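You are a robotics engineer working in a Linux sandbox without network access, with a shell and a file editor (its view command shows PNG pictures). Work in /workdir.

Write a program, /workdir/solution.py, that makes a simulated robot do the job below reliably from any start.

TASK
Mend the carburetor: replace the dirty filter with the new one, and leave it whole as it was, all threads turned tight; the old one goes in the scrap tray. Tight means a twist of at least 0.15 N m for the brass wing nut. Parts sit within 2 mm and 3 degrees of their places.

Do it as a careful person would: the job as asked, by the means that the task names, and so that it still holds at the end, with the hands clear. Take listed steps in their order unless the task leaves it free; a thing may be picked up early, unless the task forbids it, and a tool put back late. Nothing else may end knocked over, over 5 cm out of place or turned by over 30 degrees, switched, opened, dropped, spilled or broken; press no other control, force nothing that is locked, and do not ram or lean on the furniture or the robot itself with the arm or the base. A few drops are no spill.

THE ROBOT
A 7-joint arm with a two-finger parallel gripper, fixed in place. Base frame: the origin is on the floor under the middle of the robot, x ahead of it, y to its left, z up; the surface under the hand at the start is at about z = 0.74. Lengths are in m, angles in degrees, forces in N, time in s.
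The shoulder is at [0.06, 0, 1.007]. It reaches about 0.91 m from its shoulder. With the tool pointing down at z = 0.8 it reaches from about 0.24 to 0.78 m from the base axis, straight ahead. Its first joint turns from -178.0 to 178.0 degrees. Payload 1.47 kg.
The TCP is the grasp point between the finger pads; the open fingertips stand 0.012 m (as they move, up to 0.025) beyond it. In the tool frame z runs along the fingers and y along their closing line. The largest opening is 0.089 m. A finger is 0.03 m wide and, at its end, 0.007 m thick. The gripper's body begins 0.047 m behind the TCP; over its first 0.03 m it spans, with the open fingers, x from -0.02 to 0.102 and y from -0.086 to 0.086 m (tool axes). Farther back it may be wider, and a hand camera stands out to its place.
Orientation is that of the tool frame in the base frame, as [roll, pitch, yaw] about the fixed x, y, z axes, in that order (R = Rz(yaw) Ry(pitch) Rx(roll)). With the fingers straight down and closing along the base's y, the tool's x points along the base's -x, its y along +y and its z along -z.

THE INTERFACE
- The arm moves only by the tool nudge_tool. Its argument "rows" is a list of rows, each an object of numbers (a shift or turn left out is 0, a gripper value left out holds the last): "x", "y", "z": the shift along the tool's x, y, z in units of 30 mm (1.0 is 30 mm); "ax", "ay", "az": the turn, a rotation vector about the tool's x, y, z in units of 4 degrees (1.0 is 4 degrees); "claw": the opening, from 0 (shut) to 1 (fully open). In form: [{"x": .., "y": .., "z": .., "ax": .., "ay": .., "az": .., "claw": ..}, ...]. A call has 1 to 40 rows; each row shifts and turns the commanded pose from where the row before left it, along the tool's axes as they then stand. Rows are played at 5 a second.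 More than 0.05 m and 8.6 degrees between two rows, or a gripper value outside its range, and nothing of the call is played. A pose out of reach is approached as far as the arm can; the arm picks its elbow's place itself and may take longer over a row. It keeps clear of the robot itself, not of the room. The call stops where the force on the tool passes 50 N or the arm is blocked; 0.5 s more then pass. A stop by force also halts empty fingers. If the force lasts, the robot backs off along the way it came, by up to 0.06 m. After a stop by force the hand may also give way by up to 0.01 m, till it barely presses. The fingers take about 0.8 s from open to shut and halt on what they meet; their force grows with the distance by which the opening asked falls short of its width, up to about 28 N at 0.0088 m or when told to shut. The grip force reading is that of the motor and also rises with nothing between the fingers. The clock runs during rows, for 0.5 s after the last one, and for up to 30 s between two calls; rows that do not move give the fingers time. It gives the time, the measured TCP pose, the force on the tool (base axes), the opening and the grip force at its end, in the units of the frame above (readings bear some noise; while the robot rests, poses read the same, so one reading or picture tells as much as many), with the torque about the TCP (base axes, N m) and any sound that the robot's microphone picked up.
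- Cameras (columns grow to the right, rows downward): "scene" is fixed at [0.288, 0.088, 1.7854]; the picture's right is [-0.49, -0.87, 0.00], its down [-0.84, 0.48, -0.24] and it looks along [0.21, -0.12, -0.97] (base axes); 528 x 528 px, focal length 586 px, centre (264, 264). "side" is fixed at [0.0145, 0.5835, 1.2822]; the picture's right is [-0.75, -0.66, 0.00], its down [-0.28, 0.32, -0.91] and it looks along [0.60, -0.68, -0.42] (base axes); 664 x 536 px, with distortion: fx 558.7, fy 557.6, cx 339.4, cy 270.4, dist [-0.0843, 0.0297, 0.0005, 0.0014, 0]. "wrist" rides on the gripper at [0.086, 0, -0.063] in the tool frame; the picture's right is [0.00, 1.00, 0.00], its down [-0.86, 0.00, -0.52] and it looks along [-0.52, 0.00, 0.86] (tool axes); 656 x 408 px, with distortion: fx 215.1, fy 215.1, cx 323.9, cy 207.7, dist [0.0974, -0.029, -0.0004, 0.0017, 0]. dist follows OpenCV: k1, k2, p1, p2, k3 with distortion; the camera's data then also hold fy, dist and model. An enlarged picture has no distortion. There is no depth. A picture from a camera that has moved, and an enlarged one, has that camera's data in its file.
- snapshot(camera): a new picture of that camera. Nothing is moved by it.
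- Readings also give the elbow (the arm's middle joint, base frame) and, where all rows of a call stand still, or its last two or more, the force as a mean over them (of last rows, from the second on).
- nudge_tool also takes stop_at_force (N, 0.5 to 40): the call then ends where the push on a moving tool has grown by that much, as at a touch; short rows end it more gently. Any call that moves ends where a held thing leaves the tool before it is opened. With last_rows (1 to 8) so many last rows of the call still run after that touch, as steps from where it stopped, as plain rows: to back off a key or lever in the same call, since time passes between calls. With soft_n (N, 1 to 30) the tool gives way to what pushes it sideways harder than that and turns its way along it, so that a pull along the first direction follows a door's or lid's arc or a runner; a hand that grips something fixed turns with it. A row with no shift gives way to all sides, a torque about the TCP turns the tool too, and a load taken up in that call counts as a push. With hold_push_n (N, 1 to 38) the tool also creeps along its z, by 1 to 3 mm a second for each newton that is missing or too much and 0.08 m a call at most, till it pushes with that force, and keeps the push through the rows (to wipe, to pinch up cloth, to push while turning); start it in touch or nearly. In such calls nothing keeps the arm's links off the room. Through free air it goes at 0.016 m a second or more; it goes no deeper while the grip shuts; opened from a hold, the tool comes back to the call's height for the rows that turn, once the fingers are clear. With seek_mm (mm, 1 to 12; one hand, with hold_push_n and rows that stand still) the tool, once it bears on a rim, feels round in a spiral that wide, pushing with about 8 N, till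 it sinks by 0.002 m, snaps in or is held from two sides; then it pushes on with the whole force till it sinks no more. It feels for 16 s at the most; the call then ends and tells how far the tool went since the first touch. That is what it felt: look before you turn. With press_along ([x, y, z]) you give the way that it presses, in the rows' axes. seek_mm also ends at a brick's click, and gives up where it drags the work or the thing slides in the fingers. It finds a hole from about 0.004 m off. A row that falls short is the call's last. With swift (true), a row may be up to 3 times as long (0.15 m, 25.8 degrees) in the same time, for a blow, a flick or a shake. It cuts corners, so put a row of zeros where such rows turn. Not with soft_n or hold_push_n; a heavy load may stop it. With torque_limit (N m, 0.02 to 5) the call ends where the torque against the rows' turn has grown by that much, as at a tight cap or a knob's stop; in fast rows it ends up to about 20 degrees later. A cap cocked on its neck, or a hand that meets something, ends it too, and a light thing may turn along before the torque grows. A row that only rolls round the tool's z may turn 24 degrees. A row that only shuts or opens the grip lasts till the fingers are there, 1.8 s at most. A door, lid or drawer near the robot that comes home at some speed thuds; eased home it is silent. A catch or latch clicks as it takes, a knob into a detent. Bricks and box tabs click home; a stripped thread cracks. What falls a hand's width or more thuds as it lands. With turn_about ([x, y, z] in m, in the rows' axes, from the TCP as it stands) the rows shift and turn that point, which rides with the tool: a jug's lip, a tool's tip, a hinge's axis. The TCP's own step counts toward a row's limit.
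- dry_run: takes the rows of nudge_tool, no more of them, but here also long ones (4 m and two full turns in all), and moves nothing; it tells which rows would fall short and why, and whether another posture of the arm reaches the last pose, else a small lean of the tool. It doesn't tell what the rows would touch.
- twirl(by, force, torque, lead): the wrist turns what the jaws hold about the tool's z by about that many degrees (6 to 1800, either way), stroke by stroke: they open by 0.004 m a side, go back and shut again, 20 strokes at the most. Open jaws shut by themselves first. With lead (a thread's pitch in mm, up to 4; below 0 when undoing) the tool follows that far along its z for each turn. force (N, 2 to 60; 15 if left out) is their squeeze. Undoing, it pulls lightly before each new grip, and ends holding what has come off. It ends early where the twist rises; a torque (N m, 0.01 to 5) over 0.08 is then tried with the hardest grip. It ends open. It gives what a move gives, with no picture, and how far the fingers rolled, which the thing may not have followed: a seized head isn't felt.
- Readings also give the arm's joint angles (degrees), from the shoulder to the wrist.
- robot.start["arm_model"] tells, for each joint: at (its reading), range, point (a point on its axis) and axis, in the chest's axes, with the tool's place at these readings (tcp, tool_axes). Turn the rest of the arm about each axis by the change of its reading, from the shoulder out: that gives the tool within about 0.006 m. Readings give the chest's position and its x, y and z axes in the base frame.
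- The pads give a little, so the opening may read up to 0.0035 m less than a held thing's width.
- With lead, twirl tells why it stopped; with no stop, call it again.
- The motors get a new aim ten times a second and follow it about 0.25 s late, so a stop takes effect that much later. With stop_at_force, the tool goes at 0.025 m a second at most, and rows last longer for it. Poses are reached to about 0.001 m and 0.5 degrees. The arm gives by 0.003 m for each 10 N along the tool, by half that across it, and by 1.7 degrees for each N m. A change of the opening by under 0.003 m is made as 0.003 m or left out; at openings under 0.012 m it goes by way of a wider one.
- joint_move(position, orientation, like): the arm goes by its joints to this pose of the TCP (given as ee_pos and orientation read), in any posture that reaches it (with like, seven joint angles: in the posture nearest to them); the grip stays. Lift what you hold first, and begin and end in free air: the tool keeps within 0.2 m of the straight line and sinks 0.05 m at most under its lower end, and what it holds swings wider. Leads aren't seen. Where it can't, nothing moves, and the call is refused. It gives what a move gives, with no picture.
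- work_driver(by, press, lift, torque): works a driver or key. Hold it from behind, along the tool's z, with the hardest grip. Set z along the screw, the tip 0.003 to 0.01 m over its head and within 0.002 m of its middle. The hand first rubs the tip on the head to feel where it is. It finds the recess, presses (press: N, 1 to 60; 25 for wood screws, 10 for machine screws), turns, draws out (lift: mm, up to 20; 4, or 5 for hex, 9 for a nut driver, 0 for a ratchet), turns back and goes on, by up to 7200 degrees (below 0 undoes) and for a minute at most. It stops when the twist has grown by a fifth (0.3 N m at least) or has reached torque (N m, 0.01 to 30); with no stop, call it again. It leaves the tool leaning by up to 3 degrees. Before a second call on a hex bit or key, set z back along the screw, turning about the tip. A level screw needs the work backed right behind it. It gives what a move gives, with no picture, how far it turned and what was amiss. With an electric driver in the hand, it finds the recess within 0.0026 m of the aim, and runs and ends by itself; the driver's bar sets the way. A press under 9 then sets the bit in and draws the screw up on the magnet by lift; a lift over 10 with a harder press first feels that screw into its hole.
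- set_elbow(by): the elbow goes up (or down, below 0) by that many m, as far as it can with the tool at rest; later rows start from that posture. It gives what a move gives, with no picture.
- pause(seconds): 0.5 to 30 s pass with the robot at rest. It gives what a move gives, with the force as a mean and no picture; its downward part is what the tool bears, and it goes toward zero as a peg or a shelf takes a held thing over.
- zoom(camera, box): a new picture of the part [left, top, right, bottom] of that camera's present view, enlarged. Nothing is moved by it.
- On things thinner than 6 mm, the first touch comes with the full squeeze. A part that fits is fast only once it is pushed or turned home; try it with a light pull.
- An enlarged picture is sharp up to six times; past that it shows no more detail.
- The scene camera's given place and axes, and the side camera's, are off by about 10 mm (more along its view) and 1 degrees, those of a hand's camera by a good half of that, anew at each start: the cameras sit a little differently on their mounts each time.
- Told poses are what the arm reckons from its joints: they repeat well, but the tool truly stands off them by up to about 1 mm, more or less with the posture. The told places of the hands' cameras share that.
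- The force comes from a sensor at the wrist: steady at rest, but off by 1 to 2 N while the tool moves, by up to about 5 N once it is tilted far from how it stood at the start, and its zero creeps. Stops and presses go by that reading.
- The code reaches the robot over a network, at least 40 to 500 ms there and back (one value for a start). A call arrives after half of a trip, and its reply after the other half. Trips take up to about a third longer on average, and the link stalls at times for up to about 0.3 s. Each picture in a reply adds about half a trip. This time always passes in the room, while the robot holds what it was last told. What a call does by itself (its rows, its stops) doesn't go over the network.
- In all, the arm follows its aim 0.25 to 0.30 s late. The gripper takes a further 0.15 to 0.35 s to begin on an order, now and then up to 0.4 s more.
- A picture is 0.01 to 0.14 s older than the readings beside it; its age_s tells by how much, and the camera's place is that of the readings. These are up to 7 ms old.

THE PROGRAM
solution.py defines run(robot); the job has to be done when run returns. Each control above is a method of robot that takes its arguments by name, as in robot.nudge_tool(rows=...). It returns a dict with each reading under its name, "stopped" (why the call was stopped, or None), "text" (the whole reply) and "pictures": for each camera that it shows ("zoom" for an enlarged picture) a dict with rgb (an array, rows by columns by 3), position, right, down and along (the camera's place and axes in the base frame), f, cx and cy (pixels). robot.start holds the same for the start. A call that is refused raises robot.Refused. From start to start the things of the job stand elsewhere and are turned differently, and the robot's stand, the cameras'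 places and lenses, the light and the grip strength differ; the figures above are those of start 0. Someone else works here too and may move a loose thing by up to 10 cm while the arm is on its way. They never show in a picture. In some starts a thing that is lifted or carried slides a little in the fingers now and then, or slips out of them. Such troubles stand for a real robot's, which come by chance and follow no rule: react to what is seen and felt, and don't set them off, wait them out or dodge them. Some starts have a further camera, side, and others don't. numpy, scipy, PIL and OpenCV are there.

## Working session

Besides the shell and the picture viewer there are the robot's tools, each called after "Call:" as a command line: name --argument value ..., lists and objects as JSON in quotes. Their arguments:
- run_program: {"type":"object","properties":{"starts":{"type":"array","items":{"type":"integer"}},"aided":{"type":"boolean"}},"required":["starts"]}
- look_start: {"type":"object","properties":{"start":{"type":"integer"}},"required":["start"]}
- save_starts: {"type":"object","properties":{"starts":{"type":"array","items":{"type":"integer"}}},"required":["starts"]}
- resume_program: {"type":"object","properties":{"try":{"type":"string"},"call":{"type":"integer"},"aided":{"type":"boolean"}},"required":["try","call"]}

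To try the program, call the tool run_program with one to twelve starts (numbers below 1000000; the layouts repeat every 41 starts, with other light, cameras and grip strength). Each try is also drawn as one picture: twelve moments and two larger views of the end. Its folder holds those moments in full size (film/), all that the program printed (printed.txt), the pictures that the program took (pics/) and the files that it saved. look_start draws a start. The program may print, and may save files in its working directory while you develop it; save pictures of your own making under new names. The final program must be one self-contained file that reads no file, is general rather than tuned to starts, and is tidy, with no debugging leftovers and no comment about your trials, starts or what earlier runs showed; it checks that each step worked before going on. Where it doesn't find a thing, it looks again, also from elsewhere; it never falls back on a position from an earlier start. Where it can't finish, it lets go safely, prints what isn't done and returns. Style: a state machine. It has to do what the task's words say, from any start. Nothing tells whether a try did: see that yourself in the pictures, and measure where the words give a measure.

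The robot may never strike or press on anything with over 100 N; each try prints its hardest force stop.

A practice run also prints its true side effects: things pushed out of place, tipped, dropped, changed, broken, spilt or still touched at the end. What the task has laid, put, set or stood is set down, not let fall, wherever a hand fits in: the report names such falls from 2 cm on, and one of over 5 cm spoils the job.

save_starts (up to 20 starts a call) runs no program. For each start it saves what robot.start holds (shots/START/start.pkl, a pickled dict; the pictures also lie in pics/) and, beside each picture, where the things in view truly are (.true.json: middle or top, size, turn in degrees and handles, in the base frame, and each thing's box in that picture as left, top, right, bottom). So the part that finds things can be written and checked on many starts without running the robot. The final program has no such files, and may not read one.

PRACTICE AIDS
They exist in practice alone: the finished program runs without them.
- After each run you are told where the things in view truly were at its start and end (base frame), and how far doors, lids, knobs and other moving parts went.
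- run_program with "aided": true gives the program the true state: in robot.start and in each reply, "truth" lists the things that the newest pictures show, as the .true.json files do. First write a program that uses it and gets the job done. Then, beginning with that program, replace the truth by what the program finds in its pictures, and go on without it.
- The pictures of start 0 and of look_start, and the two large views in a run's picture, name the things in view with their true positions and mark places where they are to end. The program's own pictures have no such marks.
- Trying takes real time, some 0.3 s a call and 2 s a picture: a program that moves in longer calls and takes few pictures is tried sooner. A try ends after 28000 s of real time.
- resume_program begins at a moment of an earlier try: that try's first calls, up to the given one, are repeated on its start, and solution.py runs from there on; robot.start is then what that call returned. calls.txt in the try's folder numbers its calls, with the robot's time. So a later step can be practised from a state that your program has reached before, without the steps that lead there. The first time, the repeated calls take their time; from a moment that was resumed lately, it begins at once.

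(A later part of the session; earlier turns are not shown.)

Call:
run_program --starts '[63,64,83,124,125,126,127,129,130,132,133,134]' --aided true

```text
start 63: the program ran to its end; ended at 1170 s after 674 calls; force stops 0; side effects: air cover was dropped, not set down; air new was dropped, not set down; air old was dropped, not set down; picture: runs/049_start63/film.png
truly, at the start (base frame, m): new filter middle [0.542, 0.227, 0.762], turned -134.0 degrees; air cleaner cover middle [0.59, 0.07, 0.886], turned -90.0 degrees; brass wing nut middle [0.59, 0.07, 0.905], turned -90.0 degrees; dirty filter middle [0.59, 0.07, 0.858], turned -90.0 degrees; scrap tray top [0.59, -0.19, 0.744], turned -90.0 degrees
truly, at the end (base frame, m): new filter middle [0.59, 0.071, 0.858], turned 151.0 degrees; air cleaner cover middle [0.59, 0.07, 0.886], turned -122.0 degrees; brass wing nut middle [0.59, 0.07, 0.905], turned -75.0 degrees; dirty filter middle [0.59, -0.191, 0.766], turned 130.0 degrees; scrap tray top [0.59, -0.19, 0.744], turned -90.0 degrees; scrap tray middle [0.59, -0.19, 0.755], turned -90.0 degrees
forced drop ('dirty filter', 0) 108 mm
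While putting the dirty filter in the scrap tray: dropped
forced drop ('new filter', 1) 58 mm
While fitting the new filter: dropped
forced drop ('cover', 1) 142 mm
While putting the cover back: dropped
Done: the new filter is in and the wing nut is tight (0.27 N m).

start 64: the program ran to its end; ended at 603 s after 454 calls; force stops 0; side effects: none; picture: runs/049_start64/film.png
truly, at the start (base frame, m): new filter middle [0.641, 0.288, 0.762], turned 46.0 degrees; air cleaner cover middle [0.69, 0.07, 0.886], turned -90.0 degrees; brass wing nut middle [0.69, 0.07, 0.905], turned -90.0 degrees; dirty filter middle [0.69, 0.07, 0.858], turned -90.0 degrees; scrap tray top [0.69, -0.19, 0.744], turned -90.0 degrees
truly, at the end (base frame, m): new filter middle [0.641, 0.288, 0.762], turned 46.0 degrees; air cleaner cover middle [0.69, 0.07, 0.886], turned -90.0 degrees; brass wing nut middle [0.187, 0.071, 0.052], turned -72.0 degrees; dirty filter middle [0.69, 0.07, 0.858], turned -90.0 degrees; scrap tray top [0.69, -0.19, 0.744], turned -90.0 degrees
forced drop ('wing nut', 0) 5 mm
While putting the wing nut aside: dropped
While putting the wing nut aside: the wing nut is nowhere to be seen
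While putting the wing nut aside: the wing nut is nowhere to be seen
While putting the wing nut aside: the wing nut is nowhere to be seen
While putting the wing nut aside: the wing nut is nowhere to be seen
While putting the wing nut aside: the wing nut is nowhere to be seen
While putting the wing nut aside: the wing nut is nowhere to be seen
While putting the wing nut aside: the wing nut is nowhere to be seen
While putting the wing nut aside: the wing nut is nowhere to be seen
While putting the wing nut aside: the wing nut is nowhere to be seen
Stopped: the wing nut is nowhere to be seen. Not done: putting the wing nut aside; taking the cover off; putting the dirty filter in the scrap tray; fitting the new filter; putting the cover back; starting the wing nut on its stud; tightening the wing nut; the final check

start 83: the program ran to its end; ended at 1485 s after 882 calls; force stops 0; side effects: air old was dropped, not set down; air cover was dropped, not set down; picture: runs/049_start83/film.png
truly, at the start (base frame, m): new filter middle [0.616, 0.291, 0.762], turned -171.0 degrees; air cleaner cover middle [0.69, 0.07, 0.886], turned -90.0 degrees; brass wing nut middle [0.69, 0.07, 0.905], turned -90.0 degrees; dirty filter middle [0.69, 0.07, 0.858], turned -90.0 degrees; scrap tray top [0.69, -0.19, 0.744], turned -90.0 degrees
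truly, at the end (base frame, m): 
forced drop ('wing nut', 0) 101 mm
While putting the wing nut aside: dropped
forced drop ('cover', 0) 82 mm
While taking the cover off: dropped
forced drop ('dirty filter', 0) 71 mm
While putting the dirty filter in the scrap tray: dropped
forced drop ('cover', 1) 97 mm
While putting the cover back: dropped
forced drop ('wing nut', 1) 51 mm
While starting the wing nut on its stud: dropped
While starting the wing nut on its stud: the fingers missed the wing nut
Done: the new filter is in and the wing nut is tight (0.30 N m).

start 124: the program ran to its end; ended at 1309 s after 856 calls; force stops 0; side effects: none; picture: runs/049_start124/film.png
truly, at the start (base frame, m): new filter middle [0.616, 0.291, 0.762], turned -171.0 degrees; air cleaner cover middle [0.69, 0.07, 0.886], turned -90.0 degrees; brass wing nut middle [0.69, 0.07, 0.905], turned -90.0 degrees; dirty filter middle [0.69, 0.07, 0.858], turned -90.0 degrees; scrap tray top [0.69, -0.19, 0.744], turned -90.0 degrees
truly, at the end (base frame, m): new filter middle [0.69, 0.071, 0.858], turned 165.0 degrees; air cleaner cover middle [0.691, 0.07, 0.886], turned 25.0 degrees; brass wing nut middle [0.69, 0.07, 0.905], turned 101.0 degrees; dirty filter middle [0.691, -0.187, 0.766], turned -135.0 degrees; scrap tray top [0.691, -0.191, 0.744], turned -90.0 degrees; scrap tray middle [0.691, -0.191, 0.755], turned -90.0 degrees
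forced drop ('wing nut', 0) 58 mm
While putting the wing nut aside: dropped
While taking the cover off: stopped in row 6: the held thing left the tool
forced drop ('new filter', 1) 137 mm
While fitting the new filter: dropped
forced drop ('cover', 1) 31 mm
While putting the cover back: dropped
forced drop ('wing nut', 1) 23 mm
While starting the wing nut on its stud: dropped
Done: the new filter is in and the wing nut is tight (0.26 N m).

start 125: the program ran to its end; ended at 996 s after 683 calls; force stops 0; side effects: none; picture: runs/049_start125/film.png
truly, at the start (base frame, m): new filter middle [0.583, 0.233, 0.762], turned 81.0 degrees; air cleaner cover middle [0.59, 0.07, 0.886], turned -90.0 degrees; brass wing nut middle [0.59, 0.07, 0.905], turned -90.0 degrees; dirty filter middle [0.59, 0.07, 0.858], turned -90.0 degrees; scrap tray top [0.59, -0.19, 0.744], turned -90.0 degrees; scrap tray middle [0.59, -0.19, 0.755], turned -90.0 degrees
truly, at the end (base frame, m): new filter middle [0.591, 0.07, 0.858], turned -76.0 degrees; air cleaner cover middle [0.591, 0.07, 0.886], turned -89.0 degrees; brass wing nut middle [0.59, 0.07, 0.905], turned -74.0 degrees; dirty filter middle [0.592, -0.186, 0.766], turned 72.0 degrees; scrap tray top [0.589, -0.19, 0.744], turned -90.0 degrees; scrap tray middle [0.589, -0.19, 0.755], turned -90.0 degrees
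forced drop ('dirty filter', 0) 66 mm
While putting the dirty filter in the scrap tray: dropped
forced drop ('new filter', 1) 74 mm
While fitting the new filter: dropped
forced drop ('wing nut', 1) 58 mm
While starting the wing nut on its stud: dropped
Done: the new filter is in and the wing nut is tight (0.26 N m).

start 126: the program ran to its end; ended at 1253 s after 845 calls; force stops 0; side effects: air new was dropped, not set down; air old was dropped, not set down; air cover was dropped, not set down; picture: runs/049_start126/film.png
truly, at the start (base frame, m): new filter middle [0.538, 0.332, 0.762], turned 53.0 degrees; air cleaner cover middle [0.59, 0.07, 0.886], turned -90.0 degrees; brass wing nut middle [0.59, 0.07, 0.905], turned -90.0 degrees; dirty filter middle [0.59, 0.07, 0.858], turned -90.0 degrees; scrap tray top [0.59, -0.19, 0.744], turned -90.0 degrees
truly, at the end (base frame, m): new filter middle [0.59, 0.07, 0.858], turned -69.0 degrees; air cleaner cover middle [0.591, 0.07, 0.886], turned 134.0 degrees; brass wing nut middle [0.59, 0.07, 0.905], turned -61.0 degrees; dirty filter middle [0.588, -0.186, 0.766], turned 69.0 degrees; scrap tray top [0.59, -0.191, 0.744], turned -90.0 degrees; scrap tray middle [0.59, -0.191, 0.755], turned -90.0 degrees
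forced drop ('wing nut', 0) 18 mm
While putting the wing nut aside: dropped
forced drop ('cover', 0) 74 mm
While taking the cover off: dropped
forced drop ('dirty filter', 0) 60 mm
While putting the dirty filter in the scrap tray: dropped
forced drop ('new filter', 1) 77 mm
While fitting the new filter: dropped
forced drop ('cover', 1) 88 mm
While putting the cover back: dropped
Done: the new filter is in and the wing nut is tight (0.27 N m).

start 127: the program ran to its end; ended at 1155 s after 707 calls; force stops 0; side effects: none; picture: runs/049_start127/film.png
truly, at the start (base frame, m): new filter middle [0.527, 0.329, 0.762], turned -38.0 degrees; air cleaner cover middle [0.64, 0.12, 0.886], turned -90.0 degrees; brass wing nut middle [0.64, 0.12, 0.905], turned -90.0 degrees; dirty filter middle [0.64, 0.12, 0.858], turned -90.0 degrees; scrap tray top [0.64, -0.14, 0.744], turned -90.0 degrees
truly, at the end (base frame, m): new filter middle [0.641, 0.121, 0.858], turned -68.0 degrees; air cleaner cover middle [0.64, 0.12, 0.886], turned 114.0 degrees; brass wing nut middle [0.64, 0.12, 0.905], turned -69.0 degrees; dirty filter middle [0.644, -0.148, 0.766], turned -109.0 degrees; scrap tray top [0.643, -0.146, 0.744], turned -88.0 degrees; scrap tray middle [0.643, -0.146, 0.755], turned -88.0 degrees
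forced drop ('wing nut', 0) 103 mm
While putting the wing nut aside: dropped
forced drop ('cover', 0) 65 mm
While taking the cover off: dropped
While taking the cover off: there is no room for the hand
forced drop ('dirty filter', 0) 17 mm
While putting the dirty filter in the scrap tray: dropped
forced drop ('cover', 1) 122 mm
While putting the cover back: dropped
Done: the new filter is in and the wing nut is tight (0.26 N m).

start 129: the program ran to its end; ended at 1563 s after 866 calls; force stops 0; side effects: none; picture: runs/049_start129/film.png
truly, at the start (base frame, m): new filter middle [0.552, 0.275, 0.762], turned 93.0 degrees; air cleaner cover middle [0.64, 0.07, 0.886], turned -90.0 degrees; brass wing nut middle [0.64, 0.07, 0.905], turned -90.0 degrees; dirty filter middle [0.64, 0.07, 0.858], turned -90.0 degrees; scrap tray top [0.64, -0.19, 0.744], turned -90.0 degrees
truly, at the end (base frame, m): new filter middle [0.641, 0.07, 0.858], turned -9.0 degrees; air cleaner cover middle [0.64, 0.069, 0.886], turned -89.0 degrees; brass wing nut middle [0.64, 0.07, 0.905], turned -126.0 degrees; dirty filter middle [0.64, -0.205, 0.766], turned -142.0 degrees; scrap tray top [0.64, -0.208, 0.744], turned -90.0 degrees; scrap tray middle [0.64, -0.208, 0.755], turned -90.0 degrees
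forced drop ('wing nut', 0) 144 mm
While putting the wing nut aside: dropped
forced drop ('cover', 0) 12 mm
While taking the cover off: dropped
forced drop ('dirty filter', 0) 83 mm
While putting the dirty filter in the scrap tray: dropped
While fitting the new filter: the fingers met something on the way to the new filter
forced drop ('new filter', 1) 85 mm
While fitting the new filter: dropped
forced drop ('wing nut', 1) 45 mm
While starting the wing nut on its stud: dropped
Done: the new filter is in and the wing nut is tight (0.28 N m).

start 130: the program ran to its end; ended at 1237 s after 677 calls; force stops 0; side effects: none; picture: runs/049_start130/film.png
truly, at the start (base frame, m): new filter middle [0.611, 0.394, 0.762], turned 71.0 degrees; air cleaner cover middle [0.59, 0.12, 0.886], turned -90.0 degrees; brass wing nut middle [0.59, 0.12, 0.905], turned -90.0 degrees; dirty filter middle [0.59, 0.12, 0.858], turned -90.0 degrees; scrap tray top [0.59, -0.14, 0.744], turned -90.0 degrees
truly, at the end (base frame, m): new filter middle [0.591, 0.12, 0.858], turned -62.0 degrees; air cleaner cover middle [0.59, 0.12, 0.886], turned -89.0 degrees; brass wing nut middle [0.59, 0.12, 0.905], turned -82.0 degrees; dirty filter middle [0.591, -0.136, 0.766], turned -157.0 degrees; scrap tray top [0.59, -0.14, 0.744], turned -90.0 degrees; scrap tray middle [0.59, -0.14, 0.755], turned -90.0 degrees
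forced drop ('wing nut', 0) 16 mm
While putting the wing nut aside: dropped
forced drop ('dirty filter', 0) 51 mm
While putting the dirty filter in the scrap tray: dropped
forced drop ('new filter', 1) 74 mm
While fitting the new filter: dropped
Done: the new filter is in and the wing nut is tight (0.30 N m).

start 132: the program ran to its end; ended at 1461 s after 976 calls; force stops 0; side effects: none; picture: runs/049_start132/film.png
truly, at the start (base frame, m): new filter middle [0.515, 0.302, 0.762], turned -12.0 degrees; air cleaner cover middle [0.59, 0.02, 0.886], turned -90.0 degrees; brass wing nut middle [0.59, 0.02, 0.905], turned -90.0 degrees; dirty filter middle [0.59, 0.02, 0.858], turned -90.0 degrees; scrap tray top [0.59, -0.24, 0.744], turned -90.0 degrees
truly, at the end (base frame, m): new filter middle [0.591, 0.02, 0.858], turned -47.0 degrees; air cleaner cover middle [0.59, 0.02, 0.886], turned 97.0 degrees; brass wing nut middle [0.59, 0.02, 0.905], turned 104.0 degrees; dirty filter middle [0.59, -0.237, 0.766], turned -136.0 degrees; scrap tray top [0.59, -0.24, 0.744], turned -90.0 degrees; scrap tray middle [0.59, -0.24, 0.755], turned -90.0 degrees
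forced drop ('wing nut', 0) 60 mm
While putting the wing nut aside: dropped
While putting the wing nut aside: stopped in row 7: the held thing left the tool
forced drop ('cover', 0) 3 mm
While taking the cover off: dropped
forced drop ('new filter', 1) 143 mm
While fitting the new filter: dropped
forced drop ('cover', 1) 55 mm
While putting the cover back: dropped
While putting the cover back: stopped in row 7: the held thing left the tool
While starting the wing nut on its stud: there is no room for the hand
While starting the wing nut on its stud: there is no room for the hand
While starting the wing nut on its stud: there is no room for the hand
forced drop ('wing nut', 1) 136 mm
While starting the wing nut on its stud: dropped
Done: the new filter is in and the wing nut is tight (0.28 N m).

start 133: the program ran to its end; ended at 1209 s after 682 calls; force stops 0; side effects: none; picture: runs/049_start133/film.png
truly, at the start (base frame, m): new filter middle [0.544, 0.244, 0.762], turned -44.0 degrees; air cleaner cover middle [0.59, -0.03, 0.886], turned -90.0 degrees; brass wing nut middle [0.59, -0.03, 0.905], turned -90.0 degrees; dirty filter middle [0.59, -0.03, 0.858], turned -90.0 degrees; scrap tray top [0.59, -0.29, 0.744], turned -90.0 degrees
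truly, at the end (base frame, m): new filter middle [0.591, -0.029, 0.858], turned 79.0 degrees; air cleaner cover middle [0.591, -0.03, 0.886], turned 159.0 degrees; brass wing nut middle [0.59, -0.03, 0.905], turned -77.0 degrees; dirty filter middle [0.591, -0.287, 0.766], turned -134.0 degrees; scrap tray top [0.59, -0.29, 0.744], turned -90.0 degrees; scrap tray middle [0.59, -0.29, 0.755], turned -90.0 degrees
forced drop ('cover', 0) 67 mm
While taking the cover off: dropped
forced drop ('new filter', 1) 77 mm
While fitting the new filter: dropped
Done: the new filter is in and the wing nut is tight (0.26 N m).

start 134: the program ran to its end; ended at 900 s after 614 calls; force stops 0; side effects: none; picture: runs/049_start134/film.png
truly, at the start (base frame, m): new filter middle [0.698, 0.258, 0.762], turned 66.0 degrees; air cleaner cover middle [0.69, 0.02, 0.886], turned -90.0 degrees; brass wing nut middle [0.69, 0.02, 0.905], turned -90.0 degrees; dirty filter middle [0.69, 0.02, 0.858], turned -90.0 degrees; scrap tray top [0.69, -0.24, 0.744], turned -90.0 degrees
truly, at the end (base frame, m): new filter middle [0.691, 0.021, 0.858], turned 51.0 degrees; air cleaner cover middle [0.69, 0.02, 0.886], turned -130.0 degrees; brass wing nut middle [0.599, 0.029, 0.749], turned 31.0 degrees; dirty filter middle [0.69, -0.236, 0.766], turned -111.0 degrees
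forced drop ('wing nut', 0) 91 mm
While putting the wing nut aside: dropped
forced drop ('cover', 0) 77 mm
While taking the cover off: dropped
forced drop ('dirty filter', 0) 5 mm
While putting the dirty filter in the scrap tray: dropped
forced drop ('cover', 1) 9 mm
While putting the cover back: dropped
While starting the wing nut on its stud: there is no room for the hand
While starting the wing nut on its stud: there is no room for the hand
While starting the wing nut on its stud: there is no room for the hand
While starting the wing nut on its stud: there is no room for the hand
While starting the wing nut on its stud: there is no room for the hand
While starting the wing nut on its stud: there is no room for the hand
While starting the wing nut on its stud: there is no room for the hand
While starting the wing nut on its stud: there is no room for the hand
While starting the wing nut on its stud: there is no room for the hand
While starting the wing nut on its stud: there is no room for the hand
Stopped: there is no room for the hand. Not done: starting the wing nut on its stud; tightening the wing nut; the final check
```

```bash
cd /workdir; ls; ls src; cat build.sh; wc -l src/*; cat src/50_job*
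```

```text
build.sh
debug.py
dev.py
ed.py
exp.py
exp2.py
expo.py
fl.sh
hook29.py
hookdrop.py
hookres.py
joints.txt
lib.py
log.txt
montage.py
mounts.pkl
pics
resume.json
runs
shots
solution.py
src
src_backup_a
src_backup_b
start0
t1.py
t10.py
t11.py
t12.py
t13.py
t14.py
t15.py
t16.py
t17.py
t18.py
t19.py
t2.py
t20.py
t3.py
t4.py
t5.py
t6.py
t7.py
t8.py
t9.py
view
vm.py
00_head.py
10_geometry.py
20_shapes.py
25_hand.py
30_view.py
35_bench.py
40_arm.py
45_handler.py
50_job.py
#!/bin/sh
cd /workdir; cat src/*.py "$@" > solution.py; python3 -c "import solution"
   22 src/00_head.py
   90 src/10_geometry.py
  122 src/20_shapes.py
  166 src/25_hand.py
  312 src/30_view.py
  173 src/35_bench.py
  157 src/40_arm.py
  372 src/45_handler.py
  319 src/50_job.py
 1733 total


# ------------------------------------------------------------- state machine

class Job:
    """Each state is a method that returns the name of the next one."""

    STEPS = {"find_carburetor": "finding the carburetor",
             "map_bench": "finding the tray and the new filter",
             "unscrew": "undoing the wing nut",
             "park_nut": "putting the wing nut aside",
             "park_cover": "taking the cover off",
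             "scrap_dirty": "putting the dirty filter in the scrap tray",
             "fit_filter": "fitting the new filter",
             "fit_cover": "putting the cover back",
             "start_nut": "starting the wing nut on its stud",
             "tighten": "tightening the wing nut",
             "inspect": "the final check"}
    VISITS = 10
    TIGHT = 0.25

    def __init__(self, robot):
        self.robot, self.arm = robot, Arm(robot)
        self.bench = self.hands = None
        self.visits = Counter()
        self.set_down = set()
        self.twist = 0.0

    def run(self):
        state, trouble = "find_carburetor", "it did not hold"
        while state:
            self.visits[state] += 1
            if self.visits[state] > self.VISITS:
                return self.give_up(state, trouble)
            try:
                state = getattr(self, state)()
            except (Setback, self.robot.Refused) as setback:
                trouble = str(setback)
                print(f"While {self.STEPS[state]}: {trouble}")
                self.attempt(self.hands.recover if self.hands else self.arm.unwind)
        self.attempt(self.withdraw)
        print(f"Done: the new filter is in and the wing nut is tight ({self.twist:.2f} N m).")

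    def attempt(self, action):
        try:
            action()
        except (Setback, self.robot.Refused) as setback:
            print(f"Also: {setback}")

    def withdraw(self):
        self.arm.move(self.hands.raised(self.arm.aim))
        self.hands.travel(hand_down(at_height(0.45 * level(azimuth(self.arm.aim.p)), 1.1), azimuth(self.arm.aim.p)))

    def give_up(self, state, trouble):
        if self.hands:
            for _ in range(3):
                if self.hands.held:
                    self.attempt(self.hands.park)
            self.attempt(self.withdraw)
        steps = list(self.STEPS)
        print(f"Stopped: {trouble}. Not done:", "; ".join(self.STEPS[s] for s in steps[steps.index(state):]))

    # Getting to know the place

    def find_carburetor(self):
        """Find the air cleaner, calibrate the camera on it and feel how high it is."""
        arm = self.arm
        arm.unwind()
        arm.mount, arm.tint = Pose(), 0.0
        arm.open(FULL_OPENING)
        side = (0, -35, 35)[(self.visits["find_carburetor"] - 1) % 3]
        spot = at_height(0.52 * level(side), 0.74)
        arm.move(arm.vantage(spot, 0.54, side))
        view = arm.look()
        height, width = view.rgb.shape[:2]
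        arm.tint = view.tint = np.median(view.hue()[height // 4:height * 3 // 5, width // 5:-width // 5], (0, 1))
        guesses = [Pose(spot + UP * (COVER_ABOVE_BENCH + dz)) for dz in (0, -0.015, 0.015)]
        rough, support = search(CLEANER, guesses, view, 0.5, 0.004, [0.01] * 3 + [0] * 3)
        if support < 0.25:
            raise Setback("the air cleaner is not in the picture")
        arm.move(arm.vantage(rough.p, 0.32, azimuth(rough.p)))
        rough, support = search(CLEANER, [rough.shifted(UP * dz) for dz in (0, -0.01, 0.01, -0.02, 0.02)],
                                arm.look(rough.p, 0.12), 0.03, 0.003, [0.01] * 3 + [0] * 3)
        if support < CLEANER.sure:
            raise Setback("what was seen is not the air cleaner")

        views, ahead = [], azimuth(rough.p)
        for above, side, inward, sideways in ((0.115, 0, 0.03, 0.04), (0.115, -60, 0.02, -0.04), (0.115, -135, 0, 0),
                                              (0.075, -90, 0, 0), (0.075, 0, 0, 0), (0.075, 90, 0, 0), (0.115, 135, 0, 0)):
            point = rough.p + UP * above - inward * level(ahead) + sideways * level(ahead + 90)
            arm.move(within_reach(hand_down(point, ahead + side)))
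            views.append(arm.look(rough.p, 0.095))
        arm.mount, seat = calibrate(views, rough)

        error = UP * (self.feel_height(seat.p - 0.05 * level(ahead), ahead + 90) - seat.p[2])
        arm.mount = arm.mount.shifted((arm.pose @ arm.eye).R.T @ error)
        arm.move(arm.aim.shifted(UP * 0.08))
        self.bench = Bench(seat.shifted(error))
        self.hands = Handler(arm, self.bench)
        return "map_bench"

    def feel_height(self, point, heading):
        """Touch the cover near `point` with shut fingers until two touches agree."""
        arm, last = self.arm, np.inf
        arm.move(hand_down(point + UP * 0.09, heading))
        arm.open(0)
        arm.feel(UP * -0.04, 4, 0.004)
        for _ in range(4):
            arm.move(arm.aim.shifted(UP * 0.004))
            if not arm.feel(UP * (point[2] - 0.02 - arm.aim.p[2]), 3, 0.001):
                break
            if abs(arm.pose.p[2] - last) < 0.001:
                return (arm.pose.p[2] + last) / 2 - tip_reach(0)
            last = arm.pose.p[2]
        raise Setback("the cover is not felt where it was seen")

    def map_bench(self):
        arm, bench = self.arm, self.bench
        ahead = azimuth(bench.seat.p) + (0, -30, 30)[(self.visits["map_bench"] - 1) % 3]
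        spot = at_height(bench.seat.p - 0.14 * level(ahead), bench.height)
        self.hands.look_down_on(spot, 0.56)
        arm.open(FULL_OPENING)
        view = arm.look()
        bench.chart(view)
        if not bench.find_tray(view):
            raise Setback("the scrap tray is not in the picture")
        pose, support = search(NEW, [NEW.resting(np.eye(3), spot)], view, 0.6, 0.004, [0.005] * 3 + [0] * 3)
        bench.parts[NEW] = pose if support > NEW.sure else self.hands.hunt(NEW, spot)
        return "unscrew"

    # The thread

    def grip_on_stud(self, first, last):
        """Take the nut on the stud with the hand turned between these sides; false if it is not there."""
        arm, bench = self.arm, self.bench
        nut = self.hands.locate(NUT)
        if not bench.nut_on_stud():
            return False
        ahead, middle = azimuth(bench.seat.p), (first + last) / 2
        heading = ahead + middle + wrap(bearing(nut.R[:, 0]) - ahead - middle, 180)
        tool = hand_down(at_height(bench.seat.p, self.gripping_height(nut.p[2])), heading)
        arm.open(0.05)
        self.hands.travel(tool.shifted(UP * 0.035))
        arm.settle()
        if arm.feel(UP * -0.035, 5, 0.004):
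            raise Setback("the fingers met something on the way to the wing nut")
        self.shut_on_nut()
        return True

    def gripping_height(self, base):
        return max(base, self.bench.seat.p[2] + NUT_SEAT) + 0.0015 + tip_reach(0.0127)

    def shut_on_nut(self):
        self.arm.settle()
        self.arm.open(0)
        if not 0.009 < self.arm.width < 0.019:
            raise Setback("the fingers missed the wing nut")

    def regrip(self, angle, base):
        """Let go, roll back by half a turn and take the nut again, whose base is at this height."""
        arm, seat = self.arm, self.bench.seat
        arm.open(0.05)
        arm.roll(angle)
        arm.move(hand_down(at_height(seat.p, self.gripping_height(base)), bearing(arm.aim.R[:, 0])))
        self.shut_on_nut()

    def thread_holds(self):
        """Pull lightly; if the nut comes along it is left lifted."""
        start = self.arm.aim
        held = self.arm.feel(UP * 0.004, 4, 0.001)
        if held:
            self.arm.move(start)
        return held

    def unscrew(self):
        arm, bench = self.arm, self.bench
        if self.hands.held or not self.grip_on_stud(-110, 70):
            return "park_nut"
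        base = max(bench.parts[NUT].p[2], bench.seat.p[2] + NUT_SEAT)
        arm.screw(bench.seat.p, 30, 3)
        for _ in range(30):
            angle = 110 + wrist_angle(arm.aim)
            arm.screw(bench.seat.p, angle, 8, PITCH)
            base += PITCH * angle / 360
            if base > bench.seat.p[2] + NUT_SEAT + 0.003 and not self.thread_holds():
                bench.parts[NUT] = arm.pose @ Pose(UP * (tip_reach(0.0127) + 0.0015), OVER)
                self.hands.take(NUT)
                return "park_nut"
            self.regrip(-180, min(base, bench.seat.p[2] + STUD_TOP))
        raise Setback("the wing nut does not come off")

    def start_nut(self):
        arm, bench, hands = self.arm, self.bench, self.hands
        if self.in_place(NUT, bench.nut_on_stud):
            return "tighten"
        ahead = azimuth(bench.seat.p)
        hands.gauge_nut(bench.seat.p - 0.05 * level(ahead), ahead + 140)
        if abs(hands.lower(bench.seat.p + UP * (STUD_TOP - 0.0015), ahead + 140, 0, 0.01)) > 0.003:
            raise Setback("the wing nut does not meet the stud")
        arm.move(arm.aim.shifted(UP * -0.001))
        axis = (arm.aim @ hands.grip).p
        if arm.screw(axis, -250, 6, PITCH, torque_limit=0.1):
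            arm.screw(axis, 60, 6, PITCH)
            raise Setback("the wing nut binds on the stud")
        arm.move(arm.aim.shifted(UP * 0.0007))
        if not self.thread_holds():
            raise Setback("the thread has not caught")
        hands.release()
        return "tighten"

    def tighten(self):
        arm, bench = self.arm, self.bench
        if not self.grip_on_stud(-70, 110):
            return "start_nut"
        base = bench.parts[NUT].p[2]
        for _ in range(30):
            angle, idle = wrist_angle(arm.aim) - 110, arm.torque[2]
            slow = base < bench.seat.p[2] + NUT_SEAT + 0.002
            if arm.screw(bench.seat.p, angle, 4 if slow else 8, PITCH * (not slow), torque_limit=0.08):
                break
            base += PITCH * angle / 360
            self.regrip(180, base)
        else:
            raise Setback("the wing nut does not get tight")
        for _ in range(30):
            step = 2 if arm.torque[2] - idle < 0.12 else 1
            arm.screw(bench.seat.p, -step, step)
            self.twist = arm.torque[2] - idle
            if self.twist > self.TIGHT:
                break
        self.hands.release()
        if self.twist <= self.TIGHT:
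            return "tighten"
        self.hands.locate(NUT)
        if not bench.sits(NUT, NUT_SEAT, 0.0025, 0.002, 4):
            print("The wing nut is tight but not down on the cover.")
            return "unscrew"
        return "inspect"

    # Moving the parts

    def in_place(self, part, test):
        """Look whether the part is as `test` wants it; if not, have it well in the hand."""
        hands = self.hands
        for _ in range(5):
            if hands.held is part and hands.holds_well():
                return False
            if hands.held:
                hands.park()
            hands.locate(part)
            if test():
                return True
            hands.pick(part)
        raise Setback(f"the {part.name} cannot be stood upright")

    def park_nut(self):
        bench = self.bench
        if self.in_place(NUT, lambda: bench.nut_on_stud() or bench.stands_free(NUT)):
            return "unscrew" if bench.nut_on_stud() else "park_cover"
        self.hands.park()
        return "park_nut"

    def park_cover(self):
        if self.in_place(COVER, lambda: self.bench.stands_free(COVER)):
            return "scrap_dirty"
        self.hands.park()
        return "park_cover"

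    def scrap_dirty(self):
        arm, bench, hands = self.arm, self.bench, self.hands
        if self.in_place(DIRTY, lambda: DIRTY in self.set_down and bench.lies_in_tray(DIRTY)):
            return "fit_filter"
        self.set_down.discard(DIRTY)
        for _ in range(3):
            tray = bench.tray
            point, heading, slack = hands.choose_stance([tray.p + UP * TRAY_FLOOR], hands.HOVER)
            hands.travel(hands.holding_at(point + UP * 0.11, heading, slack))
            bench.find_tray(arm.look())
            if np.linalg.norm(bench.tray.p - tray.p) < 0.01:
                break
        if hands.lower(point, heading, slack, hands.HOVER) > 0.012:
            raise Setback("the dirty filter does not go into the tray")
        hands.release()
        self.set_down.add(DIRTY)
        return "scrap_dirty"

    def seat(self, point, rise, play):
        """Lower the held part home on the carburetor, feeling round for its seat."""
        arm, hands = self.arm, self.hands
        _, heading, _ = hands.choose_stance([point], rise)
        for offset in [np.zeros(3)] + [0.0012 * level(a) for a in (0, 180, 90, 270)]:
            if hands.lower(point + offset, heading, 0, rise) < play:
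                return hands.release()
        raise Setback(f"the {hands.held.name} does not go home")

    def fit_filter(self):
        if self.in_place(NEW, lambda: self.bench.sits(NEW, FILTER_SEAT, 0.0025)):
            return "fit_cover"
        self.seat(self.bench.seat.p + UP * (FILTER_SEAT - 0.045), 0.035, 0.003)
        return "fit_filter"

    def fit_cover(self):
        if self.in_place(COVER, lambda: self.bench.sits(COVER, 0, 0.002)):
            return "start_nut"
        self.seat(self.bench.seat.p + UP * -0.007, 0.04, 0.002)
        return "fit_cover"

    def inspect(self):
        bench = self.bench
        self.hands.close_up(DIRTY, bench.tray)
        bench.find_tray(self.arm.look())
        self.hands.locate(DIRTY)
        if not bench.lies_in_tray(DIRTY):
            return "scrap_dirty"
        return None


def run(robot):
    Job(robot).run()
```

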